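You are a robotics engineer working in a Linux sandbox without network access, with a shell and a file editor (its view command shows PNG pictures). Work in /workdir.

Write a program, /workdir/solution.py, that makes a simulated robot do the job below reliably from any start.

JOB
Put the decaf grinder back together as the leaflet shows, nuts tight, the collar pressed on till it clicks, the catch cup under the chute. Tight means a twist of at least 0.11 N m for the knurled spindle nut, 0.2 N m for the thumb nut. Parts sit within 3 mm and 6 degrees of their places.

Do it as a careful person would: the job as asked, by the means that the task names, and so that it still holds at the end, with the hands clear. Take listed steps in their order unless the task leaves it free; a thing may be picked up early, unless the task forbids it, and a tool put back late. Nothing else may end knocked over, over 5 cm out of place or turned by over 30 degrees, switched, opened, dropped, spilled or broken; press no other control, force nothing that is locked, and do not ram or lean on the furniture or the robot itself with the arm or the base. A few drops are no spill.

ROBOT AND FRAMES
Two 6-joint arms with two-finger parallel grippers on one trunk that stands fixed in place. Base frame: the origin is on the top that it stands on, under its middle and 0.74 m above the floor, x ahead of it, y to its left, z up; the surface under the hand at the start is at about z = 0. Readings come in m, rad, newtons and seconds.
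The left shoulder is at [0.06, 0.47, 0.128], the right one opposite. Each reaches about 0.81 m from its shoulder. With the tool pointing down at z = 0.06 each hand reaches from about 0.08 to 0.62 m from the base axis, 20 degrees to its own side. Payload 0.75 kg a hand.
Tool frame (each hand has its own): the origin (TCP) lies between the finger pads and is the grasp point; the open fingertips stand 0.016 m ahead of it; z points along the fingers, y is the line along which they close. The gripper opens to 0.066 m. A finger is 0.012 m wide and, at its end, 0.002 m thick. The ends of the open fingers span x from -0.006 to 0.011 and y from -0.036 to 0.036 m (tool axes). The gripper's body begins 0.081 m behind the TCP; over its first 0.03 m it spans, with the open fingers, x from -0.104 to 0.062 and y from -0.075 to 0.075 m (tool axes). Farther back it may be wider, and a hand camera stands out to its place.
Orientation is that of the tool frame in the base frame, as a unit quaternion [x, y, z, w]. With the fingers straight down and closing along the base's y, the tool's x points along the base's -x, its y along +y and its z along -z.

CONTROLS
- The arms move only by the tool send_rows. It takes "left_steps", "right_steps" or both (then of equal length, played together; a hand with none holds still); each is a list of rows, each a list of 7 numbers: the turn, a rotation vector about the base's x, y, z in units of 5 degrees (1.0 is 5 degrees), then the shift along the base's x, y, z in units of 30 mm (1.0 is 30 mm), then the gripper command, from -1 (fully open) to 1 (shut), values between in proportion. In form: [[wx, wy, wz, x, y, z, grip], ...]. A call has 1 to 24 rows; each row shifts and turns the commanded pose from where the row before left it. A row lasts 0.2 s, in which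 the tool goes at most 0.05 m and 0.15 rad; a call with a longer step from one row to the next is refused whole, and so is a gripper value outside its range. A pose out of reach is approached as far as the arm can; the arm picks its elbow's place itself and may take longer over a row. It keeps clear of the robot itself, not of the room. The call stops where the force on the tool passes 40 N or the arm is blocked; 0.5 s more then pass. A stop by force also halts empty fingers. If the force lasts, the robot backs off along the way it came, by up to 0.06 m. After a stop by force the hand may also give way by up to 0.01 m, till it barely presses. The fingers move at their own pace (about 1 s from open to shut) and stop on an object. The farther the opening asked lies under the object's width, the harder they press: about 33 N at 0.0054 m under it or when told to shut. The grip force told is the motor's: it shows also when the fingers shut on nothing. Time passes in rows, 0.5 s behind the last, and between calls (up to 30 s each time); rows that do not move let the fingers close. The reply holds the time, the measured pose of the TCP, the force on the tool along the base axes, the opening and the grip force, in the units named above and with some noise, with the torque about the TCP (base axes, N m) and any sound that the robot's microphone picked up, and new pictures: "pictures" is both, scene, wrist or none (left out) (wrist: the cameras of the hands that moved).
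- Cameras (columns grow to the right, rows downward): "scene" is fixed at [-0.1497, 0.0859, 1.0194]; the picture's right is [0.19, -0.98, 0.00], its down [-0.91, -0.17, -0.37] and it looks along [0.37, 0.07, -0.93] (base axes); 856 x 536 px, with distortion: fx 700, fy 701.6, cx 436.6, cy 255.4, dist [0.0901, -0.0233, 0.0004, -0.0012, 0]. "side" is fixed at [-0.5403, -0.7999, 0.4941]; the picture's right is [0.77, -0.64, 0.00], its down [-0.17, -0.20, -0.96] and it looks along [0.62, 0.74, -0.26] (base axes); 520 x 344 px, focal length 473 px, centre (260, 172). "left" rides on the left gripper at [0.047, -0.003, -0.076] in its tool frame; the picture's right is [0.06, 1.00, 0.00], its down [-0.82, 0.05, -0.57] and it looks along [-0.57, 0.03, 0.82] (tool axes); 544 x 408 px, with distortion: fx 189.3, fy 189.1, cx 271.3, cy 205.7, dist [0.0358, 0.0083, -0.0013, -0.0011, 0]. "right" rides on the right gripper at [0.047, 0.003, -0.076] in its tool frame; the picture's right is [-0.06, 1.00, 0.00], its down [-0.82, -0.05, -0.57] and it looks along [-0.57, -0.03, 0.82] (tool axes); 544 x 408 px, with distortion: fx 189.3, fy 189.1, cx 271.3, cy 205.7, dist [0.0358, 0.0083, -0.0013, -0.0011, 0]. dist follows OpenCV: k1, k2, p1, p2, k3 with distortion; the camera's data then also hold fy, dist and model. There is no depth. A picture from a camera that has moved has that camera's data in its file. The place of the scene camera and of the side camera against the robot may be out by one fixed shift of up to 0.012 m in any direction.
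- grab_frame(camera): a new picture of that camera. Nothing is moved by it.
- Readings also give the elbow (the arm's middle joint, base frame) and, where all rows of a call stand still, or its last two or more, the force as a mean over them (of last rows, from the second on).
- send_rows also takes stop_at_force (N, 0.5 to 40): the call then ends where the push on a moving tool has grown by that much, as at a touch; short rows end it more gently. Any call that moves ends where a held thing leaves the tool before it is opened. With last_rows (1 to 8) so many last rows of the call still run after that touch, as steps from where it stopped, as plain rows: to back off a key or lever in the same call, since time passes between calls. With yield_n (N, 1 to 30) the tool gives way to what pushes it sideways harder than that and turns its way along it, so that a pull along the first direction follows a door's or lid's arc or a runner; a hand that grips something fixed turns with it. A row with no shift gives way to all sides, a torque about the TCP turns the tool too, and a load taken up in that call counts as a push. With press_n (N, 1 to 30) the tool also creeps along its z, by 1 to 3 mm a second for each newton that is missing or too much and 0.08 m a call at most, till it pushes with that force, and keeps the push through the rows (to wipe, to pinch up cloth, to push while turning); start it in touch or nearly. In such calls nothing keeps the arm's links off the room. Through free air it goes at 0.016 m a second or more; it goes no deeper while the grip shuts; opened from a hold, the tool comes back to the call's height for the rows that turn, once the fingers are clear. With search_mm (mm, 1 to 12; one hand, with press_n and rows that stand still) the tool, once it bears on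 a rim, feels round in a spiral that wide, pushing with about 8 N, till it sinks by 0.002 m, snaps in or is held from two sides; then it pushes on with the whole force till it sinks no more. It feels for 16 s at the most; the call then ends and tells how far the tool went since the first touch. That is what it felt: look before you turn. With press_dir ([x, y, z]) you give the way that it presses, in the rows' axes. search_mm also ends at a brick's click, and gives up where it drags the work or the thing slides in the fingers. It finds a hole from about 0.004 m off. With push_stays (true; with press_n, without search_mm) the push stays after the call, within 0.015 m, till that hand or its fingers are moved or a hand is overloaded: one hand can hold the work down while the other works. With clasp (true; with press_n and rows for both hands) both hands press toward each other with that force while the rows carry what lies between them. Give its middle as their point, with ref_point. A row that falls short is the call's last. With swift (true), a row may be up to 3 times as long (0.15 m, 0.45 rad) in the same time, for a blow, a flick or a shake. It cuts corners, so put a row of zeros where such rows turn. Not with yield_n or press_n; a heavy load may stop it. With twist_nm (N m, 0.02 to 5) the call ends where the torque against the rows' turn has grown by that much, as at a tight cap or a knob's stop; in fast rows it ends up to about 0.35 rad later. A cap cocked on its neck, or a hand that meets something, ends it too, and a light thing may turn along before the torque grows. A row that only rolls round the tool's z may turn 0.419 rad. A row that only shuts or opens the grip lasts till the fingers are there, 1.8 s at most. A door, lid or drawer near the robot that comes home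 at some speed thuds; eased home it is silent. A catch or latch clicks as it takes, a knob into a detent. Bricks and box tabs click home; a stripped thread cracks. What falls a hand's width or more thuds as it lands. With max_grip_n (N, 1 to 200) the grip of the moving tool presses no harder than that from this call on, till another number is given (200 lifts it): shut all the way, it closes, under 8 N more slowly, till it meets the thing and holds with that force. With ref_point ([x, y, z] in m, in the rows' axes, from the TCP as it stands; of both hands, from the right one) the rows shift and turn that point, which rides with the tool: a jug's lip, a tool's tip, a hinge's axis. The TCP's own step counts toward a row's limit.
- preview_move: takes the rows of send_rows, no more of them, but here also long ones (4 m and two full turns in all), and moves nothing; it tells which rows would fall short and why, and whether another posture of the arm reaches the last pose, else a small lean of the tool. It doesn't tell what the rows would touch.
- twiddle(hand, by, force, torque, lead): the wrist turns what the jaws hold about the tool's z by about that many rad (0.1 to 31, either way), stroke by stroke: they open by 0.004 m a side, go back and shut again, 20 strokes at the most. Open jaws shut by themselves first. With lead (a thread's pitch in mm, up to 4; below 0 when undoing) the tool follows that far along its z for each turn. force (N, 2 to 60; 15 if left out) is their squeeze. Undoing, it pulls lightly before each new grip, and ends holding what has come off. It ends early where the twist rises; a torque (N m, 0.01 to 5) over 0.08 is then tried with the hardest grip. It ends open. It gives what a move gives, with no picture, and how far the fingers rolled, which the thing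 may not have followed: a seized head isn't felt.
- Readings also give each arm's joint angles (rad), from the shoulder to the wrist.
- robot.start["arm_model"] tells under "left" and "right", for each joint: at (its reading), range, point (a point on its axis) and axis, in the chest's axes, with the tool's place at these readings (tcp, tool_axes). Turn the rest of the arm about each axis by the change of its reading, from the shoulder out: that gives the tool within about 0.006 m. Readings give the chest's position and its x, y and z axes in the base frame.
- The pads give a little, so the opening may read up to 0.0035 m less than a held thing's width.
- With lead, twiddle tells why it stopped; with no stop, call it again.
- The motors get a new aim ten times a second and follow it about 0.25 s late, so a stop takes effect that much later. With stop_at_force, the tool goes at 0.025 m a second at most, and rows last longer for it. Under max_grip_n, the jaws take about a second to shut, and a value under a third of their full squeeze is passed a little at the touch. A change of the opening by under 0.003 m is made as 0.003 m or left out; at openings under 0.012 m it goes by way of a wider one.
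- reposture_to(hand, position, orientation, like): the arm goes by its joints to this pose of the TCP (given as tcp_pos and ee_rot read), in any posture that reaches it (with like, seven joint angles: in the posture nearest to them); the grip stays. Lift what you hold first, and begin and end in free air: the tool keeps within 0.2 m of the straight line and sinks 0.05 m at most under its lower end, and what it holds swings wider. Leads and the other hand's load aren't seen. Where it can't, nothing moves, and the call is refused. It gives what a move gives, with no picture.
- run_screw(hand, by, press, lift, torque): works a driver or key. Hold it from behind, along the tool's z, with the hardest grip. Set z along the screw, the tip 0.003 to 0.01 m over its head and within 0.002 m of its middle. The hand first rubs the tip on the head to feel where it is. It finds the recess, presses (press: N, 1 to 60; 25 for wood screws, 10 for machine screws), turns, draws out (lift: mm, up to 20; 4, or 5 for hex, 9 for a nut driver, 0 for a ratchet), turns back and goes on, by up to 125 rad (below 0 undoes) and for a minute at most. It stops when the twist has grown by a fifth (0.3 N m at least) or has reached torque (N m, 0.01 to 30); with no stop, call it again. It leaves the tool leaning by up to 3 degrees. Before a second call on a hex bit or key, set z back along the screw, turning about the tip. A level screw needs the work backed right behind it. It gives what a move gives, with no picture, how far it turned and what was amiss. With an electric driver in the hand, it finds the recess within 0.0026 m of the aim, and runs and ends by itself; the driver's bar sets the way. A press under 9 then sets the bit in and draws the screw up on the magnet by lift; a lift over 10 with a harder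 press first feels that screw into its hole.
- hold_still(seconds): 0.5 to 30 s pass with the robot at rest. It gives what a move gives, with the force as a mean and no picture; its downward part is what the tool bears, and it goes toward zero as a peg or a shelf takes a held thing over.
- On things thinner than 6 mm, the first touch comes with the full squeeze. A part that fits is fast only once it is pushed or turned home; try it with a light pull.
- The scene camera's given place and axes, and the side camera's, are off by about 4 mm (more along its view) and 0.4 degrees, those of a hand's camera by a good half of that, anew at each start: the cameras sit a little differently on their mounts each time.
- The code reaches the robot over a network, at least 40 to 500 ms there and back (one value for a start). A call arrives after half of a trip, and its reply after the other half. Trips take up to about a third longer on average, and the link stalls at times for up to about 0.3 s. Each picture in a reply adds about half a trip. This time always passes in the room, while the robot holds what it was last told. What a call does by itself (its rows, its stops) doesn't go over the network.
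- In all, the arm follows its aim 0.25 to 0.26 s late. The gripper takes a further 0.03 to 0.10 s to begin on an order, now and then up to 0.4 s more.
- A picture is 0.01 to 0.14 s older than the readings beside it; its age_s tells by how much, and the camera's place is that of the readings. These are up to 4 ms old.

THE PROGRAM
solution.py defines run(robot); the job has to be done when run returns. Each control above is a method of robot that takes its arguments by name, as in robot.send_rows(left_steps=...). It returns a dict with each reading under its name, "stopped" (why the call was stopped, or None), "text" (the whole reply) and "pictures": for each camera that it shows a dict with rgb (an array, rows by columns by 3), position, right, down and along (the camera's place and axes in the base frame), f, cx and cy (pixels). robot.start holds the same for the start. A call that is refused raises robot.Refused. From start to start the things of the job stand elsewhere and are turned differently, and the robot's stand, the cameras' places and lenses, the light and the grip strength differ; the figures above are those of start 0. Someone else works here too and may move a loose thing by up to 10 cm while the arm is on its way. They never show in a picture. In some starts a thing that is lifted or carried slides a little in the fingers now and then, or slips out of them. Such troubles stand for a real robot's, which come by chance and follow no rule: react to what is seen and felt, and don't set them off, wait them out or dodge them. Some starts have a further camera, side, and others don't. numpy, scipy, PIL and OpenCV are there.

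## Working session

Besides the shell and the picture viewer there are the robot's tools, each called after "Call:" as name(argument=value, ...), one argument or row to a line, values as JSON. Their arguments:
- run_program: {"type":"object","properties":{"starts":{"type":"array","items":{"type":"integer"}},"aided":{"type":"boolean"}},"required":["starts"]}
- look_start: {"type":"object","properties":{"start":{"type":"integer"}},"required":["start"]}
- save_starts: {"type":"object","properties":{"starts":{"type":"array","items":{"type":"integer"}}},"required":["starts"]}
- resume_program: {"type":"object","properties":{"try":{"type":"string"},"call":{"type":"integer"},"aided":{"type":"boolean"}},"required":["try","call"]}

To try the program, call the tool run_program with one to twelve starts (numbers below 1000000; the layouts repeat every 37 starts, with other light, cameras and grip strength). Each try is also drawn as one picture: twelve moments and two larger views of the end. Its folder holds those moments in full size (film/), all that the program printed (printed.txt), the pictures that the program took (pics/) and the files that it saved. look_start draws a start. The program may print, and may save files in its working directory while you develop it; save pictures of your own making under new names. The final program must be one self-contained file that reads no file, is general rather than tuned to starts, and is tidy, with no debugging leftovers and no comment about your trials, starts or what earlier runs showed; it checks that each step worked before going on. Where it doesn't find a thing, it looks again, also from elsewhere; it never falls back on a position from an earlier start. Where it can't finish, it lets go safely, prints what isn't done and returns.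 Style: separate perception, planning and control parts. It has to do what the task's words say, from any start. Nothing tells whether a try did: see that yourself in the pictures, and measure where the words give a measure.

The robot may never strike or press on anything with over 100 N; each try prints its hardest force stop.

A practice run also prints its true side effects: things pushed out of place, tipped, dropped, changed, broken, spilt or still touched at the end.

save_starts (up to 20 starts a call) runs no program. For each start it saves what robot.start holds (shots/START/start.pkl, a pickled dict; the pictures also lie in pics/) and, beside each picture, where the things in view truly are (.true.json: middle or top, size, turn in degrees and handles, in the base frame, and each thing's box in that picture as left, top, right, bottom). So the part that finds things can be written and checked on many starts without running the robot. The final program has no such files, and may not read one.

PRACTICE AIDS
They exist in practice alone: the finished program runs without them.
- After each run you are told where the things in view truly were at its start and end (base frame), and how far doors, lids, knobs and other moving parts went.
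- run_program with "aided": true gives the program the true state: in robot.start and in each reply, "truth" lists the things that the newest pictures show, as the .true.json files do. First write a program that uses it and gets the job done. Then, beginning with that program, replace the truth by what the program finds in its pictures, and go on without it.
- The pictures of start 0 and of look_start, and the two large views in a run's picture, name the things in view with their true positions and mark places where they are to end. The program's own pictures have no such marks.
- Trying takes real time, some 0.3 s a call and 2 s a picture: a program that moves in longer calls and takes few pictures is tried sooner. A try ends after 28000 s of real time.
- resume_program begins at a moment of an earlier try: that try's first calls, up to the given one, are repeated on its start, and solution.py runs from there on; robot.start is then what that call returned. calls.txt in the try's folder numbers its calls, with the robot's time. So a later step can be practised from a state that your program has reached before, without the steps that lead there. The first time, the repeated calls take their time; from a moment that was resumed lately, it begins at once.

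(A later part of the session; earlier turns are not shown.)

```bash
cd /workdir; cat src/d_fit.py src/e_survey.py
```

```text
# ======================================================================================================================
# Perception: pictures, and models fitted to their edges
# ======================================================================================================================

def sample(image, pixels):
    flat = pixels.reshape(len(pixels), -1, 2).astype(np.float32)
    values = cv2.remap(image, flat, None, cv2.INTER_LINEAR, borderMode=cv2.BORDER_REPLICATE)
    return values.reshape(pixels.shape[:-1] + image.shape[2:])


def grain_of(image):
    """The direction of the edge at each pixel, as a vector at the doubled angle; it is short where the edge is faint."""
    right, down = (cv2.Sobel(image, cv2.CV_32F, k, 1 - k, scale=1 / 8) for k in (1, 0))
    xx, yy, xy = (np.einsum("ijk,ijk->ij", *pair) for pair in ((right, right), (down, down), (right, down)))
    strength = np.sqrt(xx + yy) + 1e-3
    return np.dstack([xx - yy, 2 * xy]) / (strength * (strength + 14))[..., None]


def given_pose(picture):
    axes = np.array([picture["right"], picture["down"], picture["along"]], float).T
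    return pose(turn_of(axes), picture["position"])


class View:
    """One picture. Points are given in the camera's frame: right, down and along."""

    def __init__(self, picture, rig, posture):
        self.rig, self.posture = rig, posture
        self.image = cv2.GaussianBlur(np.asarray(picture["rgb"], np.float32), (0, 0), 0.6)
        self.focal = np.array([picture["f"], picture.get("fy", picture["f"])])
        self.centre = np.array([picture["cx"], picture["cy"]])
        self.distortion = picture.get("dist", (0.0,) * 5)
        self.size = np.array(self.image.shape[1::-1])
        self.screens = []
        self._grain = {}

    @property
    def camera(self):
        return self.rig.camera(self.posture)[0]

    def project(self, points):
        depth = np.maximum(points[..., 2], 1e-3)
        x, y = np.clip(points[..., 0] / depth, -3, 3), np.clip(points[..., 1] / depth, -3, 3)
        k1, k2, p1, p2, k3 = self.distortion
        square = x * x + y * y
        radial = 1 + square * (k1 + square * (k2 + square * k3))
        return self.centre + self.focal * np.stack([x * radial + 2 * p1 * x * y + p2 * (square + 2 * x * x),
                                                    y * radial + p1 * (square + 2 * y * y) + 2 * p2 * x * y], axis=-1)

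    def frames(self, pixels, border=4):
        return ((pixels > border) & (pixels < self.size - 1 - border)).all(axis=-1)

    def shows(self, points):
        """Which points lie in the picture and behind none of its screens (solids, with their poses)."""
        shown = self.frames(self.project(points)) & (points[:, 2] > 0.02)
        for solid, place in self.screens:
            local = inverse(place)
            shown &= ~solid.hides(local[:3, 3], carry(local, points))
        return shown

    def grain(self, blur):
        if not self._grain:
            self._grain[0] = grain_of(self.image)
        if blur not in self._grain:
            self._grain[blur] = cv2.GaussianBlur(self._grain[0], (0, 0), blur)
        return self._grain[blur]

    def nearest_edges(self, pixels, normals, reach):
        """The offset along each normal to the strongest edge near by, and a weight for it."""
        steps = np.arange(-reach - 1, reach + 1.01, 0.25)
        lines = pixels[:, None] + steps[None, :, None] * normals[:, None]
        along = normals[:, None, ::-1] * [-0.7, 0.7]
        profile = sum(sample(self.image, lines + k * along) for k in (-1, 0, 1)) / 3
        contrast, steps = np.linalg.norm(profile[:, 6:] - profile[:, :-6], axis=2), steps[3:-3]
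        peaks = np.zeros_like(contrast)
        peaks[:, 1:-1] = (contrast[:, 1:-1] >= contrast[:, 2:]) & (contrast[:, 1:-1] > contrast[:, :-2])
        best = (contrast * peaks * np.exp(-0.5 * (steps / reach) ** 2)).argmax(axis=1).clip(1, len(steps) - 2)
        rows = np.arange(len(best))
        before, top, after = (contrast[rows, best + k] for k in (-1, 0, 1))
        offsets = steps[best] + 0.25 * np.clip(0.5 * (before - after) / np.minimum(before - 2 * top + after, -1e-6), -1, 1)
        return offsets, np.clip((top - 4) / 14, 0, 1) * peaks[rows, best]


class Outline:
    """The visible edge points of a shape at a pose in a view, and how a twist of the shape moves their pixels."""

    def __init__(self, view, shape, place):
        points, tangents = shape.edges(inverse(place)[:3, 3])
        shown = view.shows(carry(place, points))
        self.share = shown.mean()
        self.points, tangents = points[shown], tangents[shown]
        self.pixels = view.project(carry(place, self.points))
        slopes = np.stack([view.project(carry(place, self.points + 1e-5 * axis)) - self.pixels for axis in np.eye(3)], 2) / 1e-5
        along = np.einsum("nij,nj->ni", slopes, tangents)
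        self.normals = along[:, ::-1] * [-1, 1] / np.linalg.norm(along, axis=1, keepdims=True)
        self.motion = np.concatenate([np.cross(self.points[:, None], slopes), slopes], axis=2)
        self.outward_motion = np.einsum("ni,nij->nj", self.normals, self.motion)

    def support(self, view, twists, blur):
        """How well the picture's edges run along the outline after each of the twists."""
        pixels = self.pixels + (twists @ self.motion.reshape(-1, 6).T).reshape(len(twists), -1, 2)
        doubled = np.c_[self.normals[:, 0] ** 2 - self.normals[:, 1] ** 2, 2 * self.normals.prod(axis=1)]
        return sample(view.grain(blur), pixels).reshape(len(twists), -1) @ doubled.ravel() / len(doubled)


@dataclass
class Fit:
    """A shape's pose in the camera's frame, with what the edges alone tell about twists from there."""
    place: np.ndarray
    quality: float = 0.0
    share: float = 0.0
    information: np.ndarray = None
    pull: np.ndarray = None

    def measurement(self, jitter):
        """The twist that the edges tell, and its information once the covariance jitter is allowed for."""
        kept = np.linalg.inv(np.eye(6) + self.information @ jitter)
        information = kept @ self.information
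        return np.linalg.solve(information + np.eye(6), kept @ self.pull), information


def rough_fit(view, shape, guess, root):
    """Searches, on ever finer grids, those directions of doubt that move the outline by more than a pixel."""
    place, span = guess, None
    while True:
        outline = Outline(view, shape, place)
        if len(outline.points) < 12:
            return place
        if span is None:
            _, sizes, ways = np.linalg.svd(outline.outward_motion @ root / np.sqrt(len(outline.points)), full_matrices=False)
            span, ways = 3.2 * sizes, ways @ root.T / np.maximum(sizes, 1e-6)[:, None]
        step = 0.7
        while np.prod(2 * np.floor(span / step) + 1) > 6000:
            step *= 1.1
        grid = np.array(list(product(*[np.arange(-count, count + 1) * step for count in np.floor(span / step)])))
        place = place @ twisted(grid[outline.support(view, grid @ ways, round(0.8 * step, 1)).argmax()] @ ways)
        if step < 0.9:
            return place
        span = np.minimum(span, 1.8 * step)


def fit_shape(view, shape, guess, doubt):
    """Fits a shape's edges, from a guess of its pose and the covariance of a twist from that guess."""
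    place = rough_fit(view, shape, guess, np.linalg.cholesky(doubt))
    prior = np.zeros((7, 7))
    prior[:6, :6], prior[6, 6] = np.linalg.inv(doubt), 0.15 ** -2
    swell = 0.0
    for reach in (3.0, 2.0, 1.5, 1.5):
        outline = Outline(view, shape, place)
        if len(outline.points) < 12:
            return Fit(guess)
        offsets, trust = view.nearest_edges(outline.pixels, outline.normals, reach)
        slopes = np.c_[outline.outward_motion, np.ones(len(offsets))]
        so_far, step = np.r_[twist_between(guess, place), 0.0], np.r_[np.zeros(6), swell]
        for _ in range(4):
            misses = offsets - slopes @ step
            weights = trust / (1 + (4 * misses / reach) ** 2) / (0.2 * reach) ** 2
            normal = slopes.T @ (slopes * weights[:, None])
            step = np.linalg.solve(normal + prior, slopes.T @ (weights * offsets) - prior @ so_far)
        place, swell = place @ twisted(step[:6]), step[6]
    misses = offsets - slopes @ step
    pull = slopes.T @ (weights * misses) - prior[6] * swell
    shared = normal[:6, 6] / (normal[6, 6] + prior[6, 6])
    return Fit(place, np.mean(trust * (np.abs(misses) < 0.7)), outline.share,
               normal[:6, :6] - np.outer(shared, normal[6, :6]), pull[:6] - shared * pull[6])


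# ======================================================================================================================
# Perception: where the hands, cameras and things truly are
# ======================================================================================================================

class Unknowns:
    """Some numbers that the survey estimates, with a first guess and its standard deviations."""

    def __init__(self, guess, spread):
        self.guess, self.spread = np.array(guess, float), np.array(spread, float)
        self.value = self.guess.copy()


class ArmRig(Unknowns):
    """How an arm differs from its readings: joint offsets, a twist of its foot, and a twist of its camera."""

    def __init__(self, side):
        super().__init__(np.zeros(18), [0.015, 0.012, 0.015, 0.04, 0.04, 0.04, 0.006, 0.006, 0.001, 0.005, 0.005, 0.005,
                                        0.004, 0.004, 0.004, 0.0025, 0.0025, 0.0025])
        self.side = side

    def _foot(self):
        return pose(shift=SHOULDER[self.side]) @ twisted(self.value[6:12]) @ pose(shift=-SHOULDER[self.side])

    def mount(self):
        return camera_mount(self.side) @ twisted(self.value[12:])

    def tool(self, joints):
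        """The true tool pose at these readings."""
        return self._foot() @ forward(self.side, joints + self.value[:6])

    def joints(self, tool):
        """The readings at which the tool truly has this pose."""
        return backward(self.side, inverse(self._foot()) @ tool) - self.value[:6]

    def camera(self, joints):
        """The true camera pose, and the twist in its own axes that each unknown gives it."""
        tool, twists = joint_twists(self.side, joints + self.value[:6])
        mount = self.mount()
        from_foot = adjoint(inverse(tool @ mount) @ pose(shift=SHOULDER[self.side]))
        return self._foot() @ tool @ mount, np.c_[adjoint(inverse(mount)) @ twists, from_foot, np.eye(6)]


class FixedRig(Unknowns):
    """How a fixed camera differs from its given pose."""

    def __init__(self):
        super().__init__(np.zeros(6), [0.008] * 3 + [0.008] * 3)

    def camera(self, given):
        return given @ twisted(self.value), np.eye(6)


class Spot(Unknowns):
    """Where a thing stands on the table: x, y and yaw."""

    def __init__(self, x, y, yaw=0.0, spread=0.012, yaw_spread=0.06):
        super().__init__([x, y, yaw], [spread, spread, yaw_spread])

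    def pose(self):
        return upright(*self.value[:2], yaw=self.value[2])

    def slopes(self):
        slopes = np.zeros((6, 3))
        slopes[3:5, :2], slopes[2, 2] = self.pose()[:2, :2].T, 1.0
        return slopes


class Survey:
    """Robust least squares over everything that the cameras have measured."""
    JITTER = np.diag(np.square([0.0012] * 3 + [0.0002, 0.0002, 0.0004]))

    def __init__(self):
        self.sightings = []
        self.columns, self.covariance = {}, np.zeros((0, 0))

    def _enrol(self, unknowns):
        if unknowns not in self.columns:
            start = len(self.covariance)
            self.columns[unknowns] = slice(start, start + len(unknowns.value))
            self.covariance = np.pad(self.covariance, (0, len(unknowns.value)))
            self.covariance[start:, start:] = np.diag(unknowns.spread ** 2)

    def _expect(self, rig, posture, spot):
        """The pose of a spot (or, for None, of the tool) in a camera's frame, and its slopes to all unknowns."""
        slopes = np.zeros((6, len(self.covariance)))
        if spot is None:
            place, camera_slopes = inverse(rig.mount()), np.eye(6, 18, 12)
        else:
            camera, camera_slopes = rig.camera(posture)
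            place = inverse(camera) @ spot.pose()
            slopes[:, self.columns[spot]] = spot.slopes()
        slopes[:, self.columns[rig]] = -adjoint(inverse(place)) @ camera_slopes
        return place, slopes

    def _jitter(self, place):
        into_shape = adjoint(inverse(place))
        return into_shape @ self.JITTER @ into_shape.T

    def measure(self, view, shape, spot):
        """Fits a shape where the survey expects it."""
        for unknowns in (view.rig, spot):
            if unknowns is not None:
                self._enrol(unknowns)
        place, slopes = self._expect(view.rig, view.posture, spot)
        return fit_shape(view, shape, place, slopes @ self.covariance @ slopes.T + self._jitter(place))

    def add(self, view, spot, fit):
        seen, information = fit.measurement(self._jitter(fit.place))
        self.sightings.append((view.rig, view.posture, spot, fit.place, information, seen))
        self.solve()

    def solve(self):
        used = {unknowns for sighting in self.sightings for unknowns in (sighting[0], sighting[2])}
        self.columns, self.covariance = {}, np.zeros((0, 0))
        for unknowns in [item for sighting in self.sightings for item in (sighting[0], sighting[2]) if item in used - {None}]:
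            self._enrol(unknowns)
        prior = 1 / np.diag(self.covariance)
        for turn in range(4):
            normal = np.diag(prior)
            pull = prior * np.concatenate([unknowns.guess - unknowns.value for unknowns in self.columns])
            for age, (rig, posture, spot, measured, information, seen) in enumerate(self.sightings[::-1]):
                place, slopes = self._expect(rig, posture, spot)
                miss = seen - twist_between(measured, place)
                weight = 1.0 if age == turn == 0 else 1 / (1 + miss @ information @ miss / 25)
                normal += weight * slopes.T @ information @ slopes
                pull += weight * slopes.T @ information @ miss
            self.covariance = np.linalg.inv(normal)
            step = self.covariance @ pull
            for unknowns, columns in self.columns.items():
                unknowns.value += step[columns]
```

```bash
cd /workdir; cat src/f_overhead.py src/g_bench.py
```

```text
# ======================================================================================================================
# Perception: the whole bench from above
# ======================================================================================================================

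class Overhead:
    """Many views laid together: level slices through the room, as they would look from straight above.

    A tint is the logarithm of green, of red over green and of green over blue, each less that of the bench's wood.
    """
    CELL, LOW, PATCHES, PATCH = 0.002, np.array([-0.02, -0.5]), (68, 110), 6
    TINT_SPREAD, GLARE = np.array([0.45, 0.12, 0.2]), np.array([0.7, -0.27, -0.35])

    def __init__(self, views, solids):
        self.views, self.solids, self._slices = views, solids, {}
        middles = (np.moveaxis(np.indices(self.PATCHES), 0, -1).reshape(-1, 2) + 0.5) * self.PATCH - 0.5
        self.middles = self.place_of(middles)
        self.woods = []
        for view in views:
            pixels, weights = self._sight(view, 0.0)
            self.woods.append(np.median(sample(view.image, pixels[weights >= 0.05 * weights.max()]), axis=0))

    def place_of(self, cell):
        return self.LOW + self.CELL * np.asarray(cell)

    def _sight(self, view, height):
        """Where a view has the middle of each patch, and a weight that grows with how sharply it is seen."""
        camera, points = view.camera, np.c_[self.middles, np.full(len(self.middles), height)]
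        local = carry(inverse(camera), points)
        shown = view.shows(local)
        for solid in self.solids:
            shown[shown] = ~solid.hides(camera[:3, 3], points[shown])
        sharpness = view.focal[0] * MM * (camera[2, 3] - height) / np.linalg.norm(local, axis=1) / np.maximum(local[:, 2], 0.02)
        shown = cv2.erode(shown.reshape(self.PATCHES).astype(np.uint8), np.ones((3, 3)))
        return view.project(local).reshape(*self.PATCHES, 2), shown * sharpness.reshape(self.PATCHES) ** 3

    def slice(self, height):
        """The tints and the grain of edges at a height, and which cells are seen at all."""
        level = round(height / 0.004)
        if level not in self._slices:
            sums, total = 0.0, 1e-9
            for view, wood in zip(self.views, self.woods):
                pixels, weights = (cv2.resize(each.astype(np.float32), None, fx=self.PATCH, fy=self.PATCH)
                                   for each in self._sight(view, level * 0.004))
                image = sample(view.image, pixels)
                sums = sums + weights[..., None] * np.dstack([(image + 8) / (wood + 8), grain_of(image)])
                total = total + weights
            seen, means = total > 0.002, sums / total[..., None]
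            tints = np.log(np.where(seen[..., None], means[..., :3], 1)) @ np.float32([[0, 1, 0], [1, -1, 1], [0, 0, -1]])
            self._slices[level] = tints, means[..., 3:], seen
        return self._slices[level]

    def _offsets(self, reach):
        count = int(reach / self.CELL) + 3
        return np.mgrid[-count:count + 1, -count:count + 1] * self.CELL

    def _likeness(self, tints, tint):
        return np.exp(-0.5 * np.square((tints - tint) / self.TINT_SPREAD).sum(axis=-1)).astype(np.float32)

    def peaks(self, scores, count):
        """The best few scores that lie apart, each with its place."""
        cells = np.argwhere((scores == cv2.dilate(scores, np.ones((15, 15)))) & (scores > 0.02))
        return sorted(((scores[tuple(cell)], self.place_of(cell)) for cell in cells), key=lambda peak: -peak[0])[:count]

    def standing(self, kind):
        """For each cell, how much it looks like the place of an upright part of this kind."""
        edges = 0.0
        for radius, height in kind.rims:
            x, y = self._offsets(abs(radius))
            square = x * x + y * y + 1e-12
            ring = np.clip(1 - np.abs(np.sqrt(square) - abs(radius)) / self.CELL, 0, 1) / square
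            grain = self.slice(height)[1] / np.float32((ring * square).sum())
            edges += weighed(grain[..., 0], ring * (y * y - x * x)) + weighed(grain[..., 1], ring * 2 * x * y)
        outer, top = kind.rims[0]
        hole = max(0.0, -kind.rims[:2, 0].min())
        distance = np.hypot(*self._offsets(outer))
        face = np.clip(0.5 + (distance - hole) / self.CELL, 0, 1) * np.clip(0.5 + (outer - distance) / self.CELL, 0, 1)
        tints, glaring = weighed(self.slice(top)[0], face / face.sum()), 0.6 * np.array(kind.tint) + 0.4 * self.GLARE
        colour = np.maximum(self._likeness(tints, kind.tint), 0.7 * self._likeness(tints, glaring))
        return edges / len(kind.rims) * (0.2 + 0.8 * colour)

    def housing_yaw(self, place):
        reach, radius, height = HOUSING.ear
        yaws = np.arange(0, np.pi, 0.02)
        along = np.outer([-1, 1], np.linspace(0.6 * reach, reach + 0.7 * radius, 9)).ravel()
        cells = (place + along[None, :, None] * np.c_[np.cos(yaws), np.sin(yaws)][:, None] - self.LOW) / self.CELL
        metal = cv2.GaussianBlur(self._likeness(self.slice(height)[0], HOUSING.tint), (0, 0), 3)
        return yaws[sample(metal, cells[..., ::-1]).sum(axis=1).argmax()]

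    def motor_places(self):
        green = self._likeness(self.slice(Motor.body[1, 2] / 2)[0] * [0.6, 2.5, 1], np.multiply(Motor.tint, [0.6, 2.5, 1]))
        return [place for _, place in self.peaks(cv2.GaussianBlur(green, (0, 0), 0.06 / self.CELL), 2)]

    def leaflet(self):
        """The leaflet's pose, found by the foot of its face, where paper meets wood; None if that does not show."""
        tints, _, seen = self.slice(0.0)
        paper = (self._likeness(tints, Leaflet.tint) - self._likeness(tints, 0.0)) * seen
        x, y = self._offsets(0.75 * Leaflet.width)
        found = []
        for yaw in -np.pi / 2 + np.arange(-0.6, 0.61, 0.03):
            along, behind = np.abs(x * np.cos(yaw) + y * np.sin(yaw)), y * np.cos(yaw) - x * np.sin(yaw)
            band = (np.abs(behind) < 0.012) & (along < 0.7 * Leaflet.width)
            margin = band & (behind > 0) & (along < Leaflet.width / 2)
            pattern = margin / margin.sum() - (band & ~margin) / (band & ~margin).sum()
            found += [(score, upright(*place, yaw=yaw)) for score, place in self.peaks(weighed(paper, pattern), 1)]
        score, place = max(found, key=lambda pair: pair[0], default=(0.0, None))
        self.last = score
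        return place if score > 0.6 else None

    def clutter(self, height=0.13):
        """Solids for the walls beyond the bench's far and left edges, and for all that covers much of its wood."""
        tints, _, seen = self.slice(0.0)
        wood = seen & (self._likeness(tints * [0.5, 1, 1], 0.0) > 0.3)
        far, left = (np.flatnonzero(wood.sum(axis) > 0.15 * seen.sum(axis) + 10).max() for axis in (1, 0))
        x, y = self.place_of((far, left))
        solids = [Solid(corners((x, -1, 0), (x + 1, 1, 1))), Solid(corners((-1, y, 0), (1, y + 1, 1)))]
        covered = cv2.morphologyEx((seen & ~wood)[:far - 8, :left - 8].astype(np.uint8), cv2.MORPH_OPEN, np.ones((9, 9)))
        for contour in cv2.findContours(covered, cv2.RETR_EXTERNAL, cv2.CHAIN_APPROX_SIMPLE)[0]:
            if cv2.contourArea(contour) * self.CELL ** 2 > 0.004:
                outline = self.place_of(cv2.boxPoints(cv2.minAreaRect(contour))[:, ::-1])
                solids.append(Solid([[*corner, z] for corner in outline for z in (0, height)]))
        return solids


def weighed(image, pattern):
    return cv2.filter2D(image, -1, pattern.astype(np.float32), borderType=cv2.BORDER_CONSTANT)


# ======================================================================================================================
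# Perception: what stands on the bench
# ======================================================================================================================

SURE_FIT, GOOD_FIT, FAIR_FIT = 0.66, 0.48, 0.35


@dataclass(eq=False)
class Thing:
    """A loose part on the table, and whether a hand's camera has measured it from near by."""
    kind: Kind
    spot: Spot
    measured: bool = False


class Bench:
    """What is known of the motor, the leaflet and the loose parts."""

    def __init__(self):
        self.survey = Survey()
        self.shape = Motor()
        self.motor = self.leaflet = None
        self.things, self.clutter, self.fitted = [], [], []

    def solids(self, without=None, clutter=True):
        placed = [(thing.kind.solids, thing.spot.pose()) for thing in self.things if thing is not without]
        if self.motor is not None:
            placed.append((self.shape.solids, self.motor.pose()))
            placed += [(step.kind.solids, self.motor.pose() @ step.at(step.seat)) for step in self.fitted]
        if self.leaflet is not None:
            placed.append(([Leaflet.solid], self.leaflet))
        return [solid.moved(place) for solids, place in placed for solid in solids] + (self.clutter if clutter else [])

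    def _overhead(self, views):
        return Overhead(views, [*self.solids(clutter=False), *PLINTHS, TRUNK])

    def find_motor(self, view):
        """Looks for the motor anywhere in a view. Tells whether it is found."""
        for place in self._overhead([view]).motor_places():
            spots = [Spot(*place, yaw, spread=0.015, yaw_spread=0.08) for yaw in np.arange(0, 2 * np.pi, np.pi / 12)]
            fit, spot = max(((self.survey.measure(view, self.shape, spot), spot) for spot in spots), key=lambda pair: pair[0].quality)
            self.last = fit.quality
            if fit.quality > SURE_FIT and fit.share > 0.4:
                seen = view.camera @ fit.place
                self.motor = Spot(*seen[:2, 3], heading(seen[:, 0]))
                return self.sight_motor(view) is not None
        return False

    def take_stock(self, views, kinds):
        """Finds these loose parts anew, and the first time also all else that stands in the way."""
        self.things = []
        if self.leaflet is None:
            self.leaflet = self._overhead(views).leaflet()
        overhead, missing = self._overhead(views), list(kinds)
        peaks = [(score, place, kind) for kind in set(kinds) for score, place in overhead.peaks(overhead.standing(kind), 6)]
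        for score, place, kind in sorted(peaks, key=lambda peak: -peak[0]):
            if kind in missing and score > 0.17 and all(solid.gap([*place, 0.002]) > kind.radius / 2 for solid in self.solids()):
                missing.remove(kind)
                self.things.append(Thing(kind, Spot(*place, overhead.housing_yaw(place) if kind is HOUSING else 0.0)))
                self.things[-1].score = score
        if not self.clutter:
            self.clutter = self._overhead(views).clutter()

    def sight_fingers(self, view, opening):
        """Tells the survey how a hand's camera sits over its fingers."""
        screens, view.screens = view.screens, []
        fit = self.survey.measure(view, Fingers(opening), None)
        view.screens = screens
        if fit.quality > GOOD_FIT:
            self.survey.add(view, None, fit)

    def sight_motor(self, view):
        """Measures the motor. Returns its pose as this view has it, or None."""
        view = copy(view)
        place = inverse(view.camera) @ self.motor.pose()
        view.screens = view.screens + [(solid, place @ step.at(step.seat)) for step in self.fitted for solid in step.kind.solids]
        fit = self.survey.measure(view, self.shape, self.motor)
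        self.last = fit.quality, fit.share
        if fit.quality < GOOD_FIT or fit.share < 0.15:
            return None
        self.survey.add(view, self.motor, fit)
        return view.camera @ self.survey.measure(view, self.shape, self.motor).place

    def add_fitted(self, step):
        self.fitted.append(step)
        self.shape.bare_posts = [post for post in self.shape.bare_posts if gap(post, step.place) > 0.01]

    def motor_touched(self):
        self.motor = Spot(*self.motor.value, spread=0.002, yaw_spread=0.015)

    def sight_thing(self, view, thing):
        """Measures a loose part from near by. Tells whether it is there."""
        kind, (x, y, yaw) = thing.kind, thing.spot.value
        spots = [thing.spot]
        if not thing.measured:
            turns = np.arange(0, kind.period, 0.26) if kind is SWEEPER else [0.0]
            spots = [Spot(x, y, yaw + turn, spread=0.006, yaw_spread=0.08) for turn in turns]
        fit, spot = max(((self.survey.measure(view, kind, spot), spot) for spot in spots), key=lambda pair: pair[0].quality)
        if fit.quality < GOOD_FIT:
            return False
        self.survey.add(view, spot, fit)
        thing.spot, thing.measured = spot, True
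        return True

    def sight_load(self, view, kind, held):
        """The pose of a part in the fingers, which was taken at the pose held, and whether it has slid since."""
        from_pinch = adjoint(inverse(held) @ pose(shift=carry(held, [0, 0, (kind.tip + kind.height) / 2])))
        firm, loose = (from_pinch @ np.diag(np.square(spread)) @ from_pinch.T for spread in (
            [0.004, 0.008, 0.04, 0.0005, 0.0003, 0.0005], [0.005, 0.1, 0.06, 0.0025, 0.0004, 0.004]))
        guess = inverse(view.rig.mount()) @ held
        near, far = fit_shape(view, kind, guess, firm), fit_shape(view, kind, guess, loose)
        shift = np.sqrt(np.mean(np.square(Outline(view, kind, guess).outward_motion @ twist_between(guess, far.place))))
        self.last = near.quality, far.quality, shift, twist_between(guess, far.place)
        if shift > 2.5 and far.quality > max(GOOD_FIT, near.quality + 0.08):
            return view.rig.mount() @ far.place, True
        if near.quality < FAIR_FIT:
            return held, False
        from_top = adjoint(upright(z=kind.rims[0, 1]))
        jitter = from_top @ np.diag(np.square([0.04, 0.04, 0.002, 0.0002, 0.0002, 0.0002])) @ from_top.T
        ray = near.place[:3, :3].T @ near.place[:3, 3] + [0, 0, kind.rims[0, 1]]
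        jitter[3:, 3:] += 0.015 ** 2 * np.outer(ray, ray)
        seen, information = near.measurement(jitter)
        miss = seen + twist_between(guess, near.place)
        return held @ twisted(np.linalg.solve(np.linalg.inv(firm) + information, information @ miss)), False

    def sight_fitted(self, view, step, motor):
        """How far a part is from its seat, as a shift in the motor's axes; None if the picture does not show it there."""
        guess = inverse(view.camera) @ motor @ step.at(step.seat)
        fits = [fit_shape(view, step.kind, guess @ upright(yaw=turn), np.diag(np.square([0.02, 0.02, 0.05, 0.001, 0.001, 0.002])))
                for turn in (np.arange(0, SWEEPER.period, 0.26) if step.kind is SWEEPER else [0.0])]
        fit = max(fits, key=lambda fit: fit.quality)
        self.last = fit.quality
        return twist_between(guess, fit.place)[3:] if fit.quality > FAIR_FIT else None
```

```bash
cd /workdir; cat src/k_plan.py
```

```text
# ======================================================================================================================
# Planning: grasps, places to hand a part over, and routes
# ======================================================================================================================

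class Room:
    """The solids that one arm has to keep clear of."""
    EASY = 0.015

    def __init__(self, arm, solids):
        self.arm = arm
        self.normals = np.concatenate([solid.normals for solid in solids] + [[[0, 0, 1]]]).astype(np.float32)
        self.offsets = np.concatenate([solid.offsets for solid in solids] + [[0]]).astype(np.float32)
        self.firsts = np.cumsum([0] + [len(solid.offsets) for solid in solids])

    def gaps(self, joints, opening, cargo=None):
        """The gap that the arm leaves to each solid, and last to the table. Cargo is points in the tool frame."""
        tool = self.arm.rig.tool(joints)
        centres, radii = arm_balls(self.arm.side, joints, tool, opening)
        if cargo is not None:
            centres, radii = np.r_[centres, carry(tool, cargo)], np.r_[radii, np.zeros(len(cargo))]
        beyond = self.normals @ centres.T.astype(np.float32) + self.offsets[:, None]
        return (np.maximum.reduceat(beyond, self.firsts) - radii).min(axis=1)

    def cost(self, tools, opening):
        """How awkward these tool poses are; infinite if one of them is out of reach or not free."""
        total = 0.0
        for tool in tools:
            joints = self.arm.rig.joints(tool)
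            room = joint_room(joints)
            if room < 0 or (gaps := self.gaps(joints, opening)).min() < 0:
                return np.inf
            total += 2 * np.square(np.clip(1 - gaps / self.EASY, 0, 1)).sum() + 6 * max(0, 0.2 - room)
            total += 0.4 * abs(joints[3]) + 0.15 * abs(joints[5])
        return total / len(tools)

    def raised(self, joints, height):
        """The same posture with the tool at least this high, drawn in and turned up as far as the reach asks."""
        tool = self.arm.rig.tool(joints)
        if tool[2, 3] >= height:
            return joints
        inward = (SHOULDER[self.arm.side] - tool[:3, 3]) * [1, 1, 0]
        for share in np.arange(0, 0.6, 0.03):
            above = self.arm.rig.joints(pose(shift=share * inward) @ lifted(tool, height - tool[2, 3]))
            if above[2] > JOINTS_LOW[2] + 0.1:
                break
        above[5] = joints[5] + wrapped(above[5] - joints[5])
        return np.clip(above, JOINTS_LOW, JOINTS_HIGH)

    def route(self, goal, opening, cargo=None):
        """Close-set postures that lead to a tool pose, as low as they can with room to spare; else None."""
        start, end = self.arm.joints, self.arm.rig.joints(goal)
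        ends = [(self.arm.rig.tool(joints)[:3, 3], self.gaps(joints, opening, cargo) - 2 * MM) for joints in (start, end)]
        best, best_spare = None, -0.012
        for height in np.arange(0.06, 0.4, 0.03):
            stops = [start, self.raised(start, height), self.raised(end, height), end]
            course = np.concatenate([np.linspace(a, b, 2 + int(np.abs((b - a) * [1, 1, 1, .5, .5, .3]).max() / 0.04))[1:]
                                     for a, b in zip(stops, stops[1:])])
            spare = min(self._spare(joints, opening, cargo, ends) for joints in course)
            if spare >= 0:
                return course
            if spare > best_spare:
                best, best_spare = course, spare
        return best

    def way_out(self, opening, cargo):
        """The pose a little higher, and maybe to one side, that leaves the arm most room."""
        def room_at(tool):
            joints = self.arm.rig.joints(tool)
            return np.minimum(self.gaps(joints, opening, cargo), 0.04).sum() + min(0.0, joint_room(joints))

        shifts = [(0, 0, 0.03), *circle(0.03, 0.02, 8)]
        return max((pose(shift=shift) @ self.arm.tool for shift in shifts), key=room_at)

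    def _spare(self, joints, opening, cargo, ends):
        """By how much a posture on a route keeps its distance, which may be less near the route's ends."""
        place = self.arm.rig.tool(joints)[:3, 3]
        wanted = np.min([gaps + 0.15 * np.linalg.norm(place - end) for end, gaps in ends], axis=0)
        return (self.gaps(joints, opening, cargo) - np.minimum(wanted, 0.022)).min()


def open_width(kind):
    return min(kind.width + 0.016, FULL_OPENING)


def grasp_pose(kind, place, yaw, tilt):
    """The tool pose that takes a part standing at a place. A nut is taken on the axis that the wrist rolls about."""
    low = kind.tip + abs(np.sin(tilt)) * (0.0067 if tilt > 0 else 0.0037)
    middle = (low + kind.height) / 2
    across = 0.0 if kind in (SPINDLE_NUT, THUMB_NUT) and not tilt else 2 * MM
    return pointing_down(carry(place, [0, 0, middle]), yaw, tilt) @ pose(shift=(-across, 0, (middle - low) / np.cos(tilt) - FINGERTIP))


def withdrawn(tool, height):
    """A tool pose drawn up by a height; a hand that leans forward is also drawn back."""
    back = -tool[:3, 2] * [1, 1, 0] * (0.8 if tool[2, 0] < 0 else 0.0)
    return pose(shift=height * (back + [0, 0, 1])) @ tool


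def rise(kind):
    """How far above its grasp the hand waits to look at a part."""
    return kind.height - kind.tip + 0.03


def rest_pose(side):
    """Where an idle hand waits: drawn in, and high above all that stands on the bench."""
    yaw = 0.0 if side == "left" else 0.75
    return pointing_down(SHOULDER[side] * [1, 1, 0] + [0.2 * np.cos(yaw), 0.2 * np.sin(yaw), 0.27], yaw)


def tilt_cost(tilt):
    """A hand that leans forward sees its work at a flat angle."""
    return 2 * abs(tilt) + 12 * max(0.0, tilt - 0.2) ** 2


@dataclass
class Plan:
    """How an arm takes a part, and where it sets it down for the other if it cannot fit it itself."""
    cost: float
    arm: object
    yaw: float
    tilt: float
    relay: np.ndarray = None


class Planner:
    YAWS = np.arange(-np.pi, np.pi, np.pi / 12)
    TILTS = (0.0, -0.2, 0.2, -0.4, 0.4, -0.6, 0.6, 0.75, 0.9)
    NUT_TILTS = (0.0, 0.12, 0.2, 0.3)
    # Views of the motor that show how an arm differs from its readings: out, sideways, height, yaw and tilt.
    MOTOR_VIEWS = {"left": ((0.02, 0, 0.27, 0, 0), (0, 0.05, 0.22, -1.2, 0), (0.02, -0.05, 0.22, 1.2, 0),
                            (-0.08, 0, 0.22, 0, 0.35), (0.02, 0, 0.21, -2, -0.1), (-0.06, 0.06, 0.24, -0.6, -0.2)),
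                   "right": ((-0.08, 0, 0.24, 0, 0), (-0.1, 0.08, 0.2, -0.8, 0), (-0.1, -0.08, 0.2, 0.8, 0.2),
                             (-0.16, 0, 0.16, 0, 0.3))}
    # Views that cover the bench: x, y and yaw.
    BENCH_VIEWS = {"left": ((0.13, 0.22, 0), (0.32, 0.36, -1.5), (0.3, 0.52, -1.5)),
                   "right": ((0.42, -0.1, 0.6), (0.45, -0.24, 0.3), (0.33, -0.12, 1.5), (0.14, -0.17, 0), (0.3, -0.28, 1.5))}

    def __init__(self, bench, arms):
        self.bench, self.arms = bench, arms

    def other(self, arm):
        return self.arms["left" if arm.side == "right" else "right"]

    def room(self, arm, without=None, other_rests=True):
        other = self.other(arm)
        tool = rest_pose(other.side) if other_rests else other.tool
        centres, radii = arm_balls(other.side, other.rig.joints(tool), tool, FULL_OPENING)
        bones = [Solid(corners(centre - radius, centre + radius)) for centre, radius in zip(centres, radii) if radius > 0.02]
        hand = Solid(corners((-0.105, -0.075, -0.15), (0.063, 0.075, FINGERTIP))).moved(tool)
        return Room(arm, [*self.bench.solids(without), *PLINTHS, TRUNK, *bones, hand])

    def grasps(self, room, kind, place, tilts):
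        """All free grasps of a part at a place, the easiest first."""
        yaws = self.YAWS
        if kind is SWEEPER:
            yaws = heading(place[:, 0]) + np.arange(4) * np.pi / 2
        elif kind is HOUSING:
            yaws = heading(place[:, 0]) + np.add.outer([0, np.pi], [-1.05, -0.8, -0.55, -0.3, 0.3, 0.55, 0.8, 1.05]).ravel()
        plans = []
        for yaw, tilt in product(yaws, tilts):
            tool = grasp_pose(kind, place, yaw, tilt)
            cost = room.cost([tool, withdrawn(tool, rise(kind))], open_width(kind)) + tilt_cost(tilt)
            if cost < np.inf:
                plans.append(Plan(cost, room.arm, yaw, tilt))
        return sorted(plans, key=lambda plan: plan.cost)

    def placing(self, room, kind, held, path, turns=YAWS):
        """The cost of the easiest way to bring a held part along a path of poses, and the part's turn for it."""
        costs = [room.cost([place @ upright(yaw=turn) @ inverse(held) for place in path[::-1]], release_width(kind))
                 for turn in turns]
        return min(costs), turns[np.argmin(costs)]

    def fitting(self, room, step, held, tilt):
        """The same for the path of a step. A nut begins early in the arc of its strokes."""
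        path = [self.bench.motor.pose() @ place for place in step.path()]
        if not isinstance(step, Screwing):
            return self.placing(room, step.kind, held, path, (0, np.pi) if step.kind is HOUSING else self.YAWS)
        first, last = self.arc(room, step, tilt)
        if first - last < 0.9:
            return np.inf, 0.0
        yaws = np.linspace(first, last, 11)[:5]
        cost, turn = self.placing(room, step.kind, held, path, yaws - heading(-(path[0] @ inverse(held))[:3, 0]))
        return cost + 10 / (first - last) - 1.8, turn

    def _direct(self, room, step, place):
        """Plans by which one arm takes a part from a place and fits it."""
        kind, known, plans = step.kind, {}, []
        for plan in self.grasps(room, kind, place, self.NUT_TILTS if isinstance(step, Screwing) else self.TILTS):
            key = (plan.tilt, plan.yaw if kind is HOUSING else None)
            if key not in known:
                held = inverse(grasp_pose(kind, place, plan.yaw, plan.tilt)) @ place
                known[key] = self.fitting(room, step, held, plan.tilt)[0]
            plan.cost += known[key] + (8 if plan.tilt and isinstance(step, Screwing) else 0.5 * tilt_cost(plan.tilt))
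            if plan.cost < np.inf:
                plans.append(plan)
        return plans

    def _relays(self, rooms, fitters, step, thing):
        """Plans by which an arm moves a part to a free place from where one of the fitters can go on."""
        kind, place, plans = step.kind, thing.spot.pose(), []
        for room in rooms:
            grasps = self.grasps(room, kind, place, self.TILTS)[:40]
            firsts = list({plan.tilt: plan for plan in grasps[::-1]}.values())[::-1][:3]
            for spot in self._free_places(room, kind)[:12] if grasps else []:
                spot = spot @ upright(yaw=thing.spot.value[2])
                costs = [self.placing(room, kind, inverse(grasp_pose(kind, place, plan.yaw, plan.tilt)) @ place,
                                      [lifted(spot, HOVER), spot])[0] for plan in firsts]
                if min(costs) == np.inf or not (onward := [plan for fitter in fitters for plan in self._direct(fitter, step, spot)]):
                    continue
                rest = dict(zip([plan.tilt for plan in firsts], np.array(costs) + min(plan.cost for plan in onward)))
                plans += [Plan(plan.cost + rest[plan.tilt] + 1, plan.arm, plan.yaw, plan.tilt, spot)
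                          for plan in grasps if rest.get(plan.tilt, np.inf) < np.inf]
                break
        return plans

    def _free_places(self, room, kind):
        """Bare places on the table, first those that are roomy and in easy reach of this arm and the left one."""
        points = np.array(list(product(np.arange(0.08, 0.5, 0.015), np.arange(-0.2, 0.5, 0.015), [0.005])))
        gaps = np.maximum.reduceat(room.normals @ points.T + room.offsets[:, None], room.firsts)[:-1].min(axis=0)
        gaps -= max(np.hypot(*solid.points[:, :2].T).max() for solid in kind.solids)
        reaches = np.array([np.linalg.norm((points - SHOULDER[side])[:, :2], axis=1) for side in (room.arm.side, "left")])
        strain = (np.maximum(reaches - 0.47, 0) + np.maximum(0.3 - reaches, 0)).sum(axis=0) - np.minimum(gaps, 0.06)
        places = []
        for point in points[[k for k in np.argsort(strain) if gaps[k] > 0.018]]:
            if all(gap(point, other) > 0.04 for other in places):
                places.append(point)
        return [upright(*point[:2]) for point in places]

    def arc(self, room, step, tilt):
        """The first and last yaw of the longest clockwise stroke that a hand with this tilt can give a nut."""
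        place = self.bench.motor.pose() @ step.at(step.seat + step.LIFT)
        ahead = heading(place[:3, 3] - SHOULDER[room.arm.side])
        runs = [[]]
        for yaw in ahead + np.arange(2.7, -2.71, -0.1):
            tool = grasp_pose(step.kind, place, yaw, tilt)
            if room.cost([tool, lifted(tool, step.start - step.seat)], release_width(step.kind)) < np.inf:
                runs[-1].append(yaw)
            else:
                runs.append([])
        longest = max(runs, key=len) or [ahead]
        return longest[0], longest[-1]

    def _lookout(self, room, place, yaw, tilt):
        """A free tool pose at a place, or drawn in from it as far as needed; else None."""
        inward = (SHOULDER[room.arm.side] - place) * [1, 1, 0]
        for share in np.arange(0, 0.6, 0.03):
            tool = pointing_down(place + share * inward, yaw, tilt)
            if room.cost([tool], FULL_OPENING) < 1.2 and room.gaps(room.arm.rig.joints(tool), FULL_OPENING).min() > 0.03:
                return tool
        return None

    def tour(self, arm, number):
        """Poses from which a hand sees the motor, if its place is known, and the bench. They differ with the number."""
        wishes = [((x, y, 0.24), yaw, 0.0) for x, y, yaw in self.BENCH_VIEWS[arm.side]]
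        if self.bench.motor is not None:
            centre = carry(self.bench.motor.pose(), [0, 0.015, 0])
            ahead = heading(centre - SHOULDER[arm.side])
            wishes = [(carry(upright(*centre[:2], yaw=ahead), view[:3]), ahead + view[3], view[4])
                      for view in self.MOTOR_VIEWS[arm.side]] + wishes
        room, change = self.room(arm), np.sin(2.4 * number)
        tools = [self._lookout(room, np.add(place, [0.04 * change, 0, 0]), yaw + 0.3 * change, tilt) for place, yaw, tilt in wishes]
        return [tool for tool in tools if tool is not None]

    def parking(self, arm, kind, held):
        """A free place where an arm can set down the part that it holds; else None."""
        room = self.room(arm)
        return next((place for place in self._free_places(room, kind)
                     if self.placing(room, kind, held, [lifted(place, HOVER), place])[0] < np.inf), None)

    def plans(self, step, thing):
        """All ways to get a part to its place, the easiest first."""
        rooms = [self.room(self.arms[side], thing) for side in SIDES]
        fitters = rooms if isinstance(step, Sliding) else rooms[:1]
        plans = [plan for room in fitters for plan in self._direct(room, step, thing.spot.pose())]
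        if min((plan.cost for plan in plans), default=np.inf) > 5:
            plans += self._relays(rooms, fitters, step, thing)
        return sorted(plans, key=lambda plan: plan.cost)


def release_width(kind):
    return min(kind.width + 0.01, FULL_OPENING)
```

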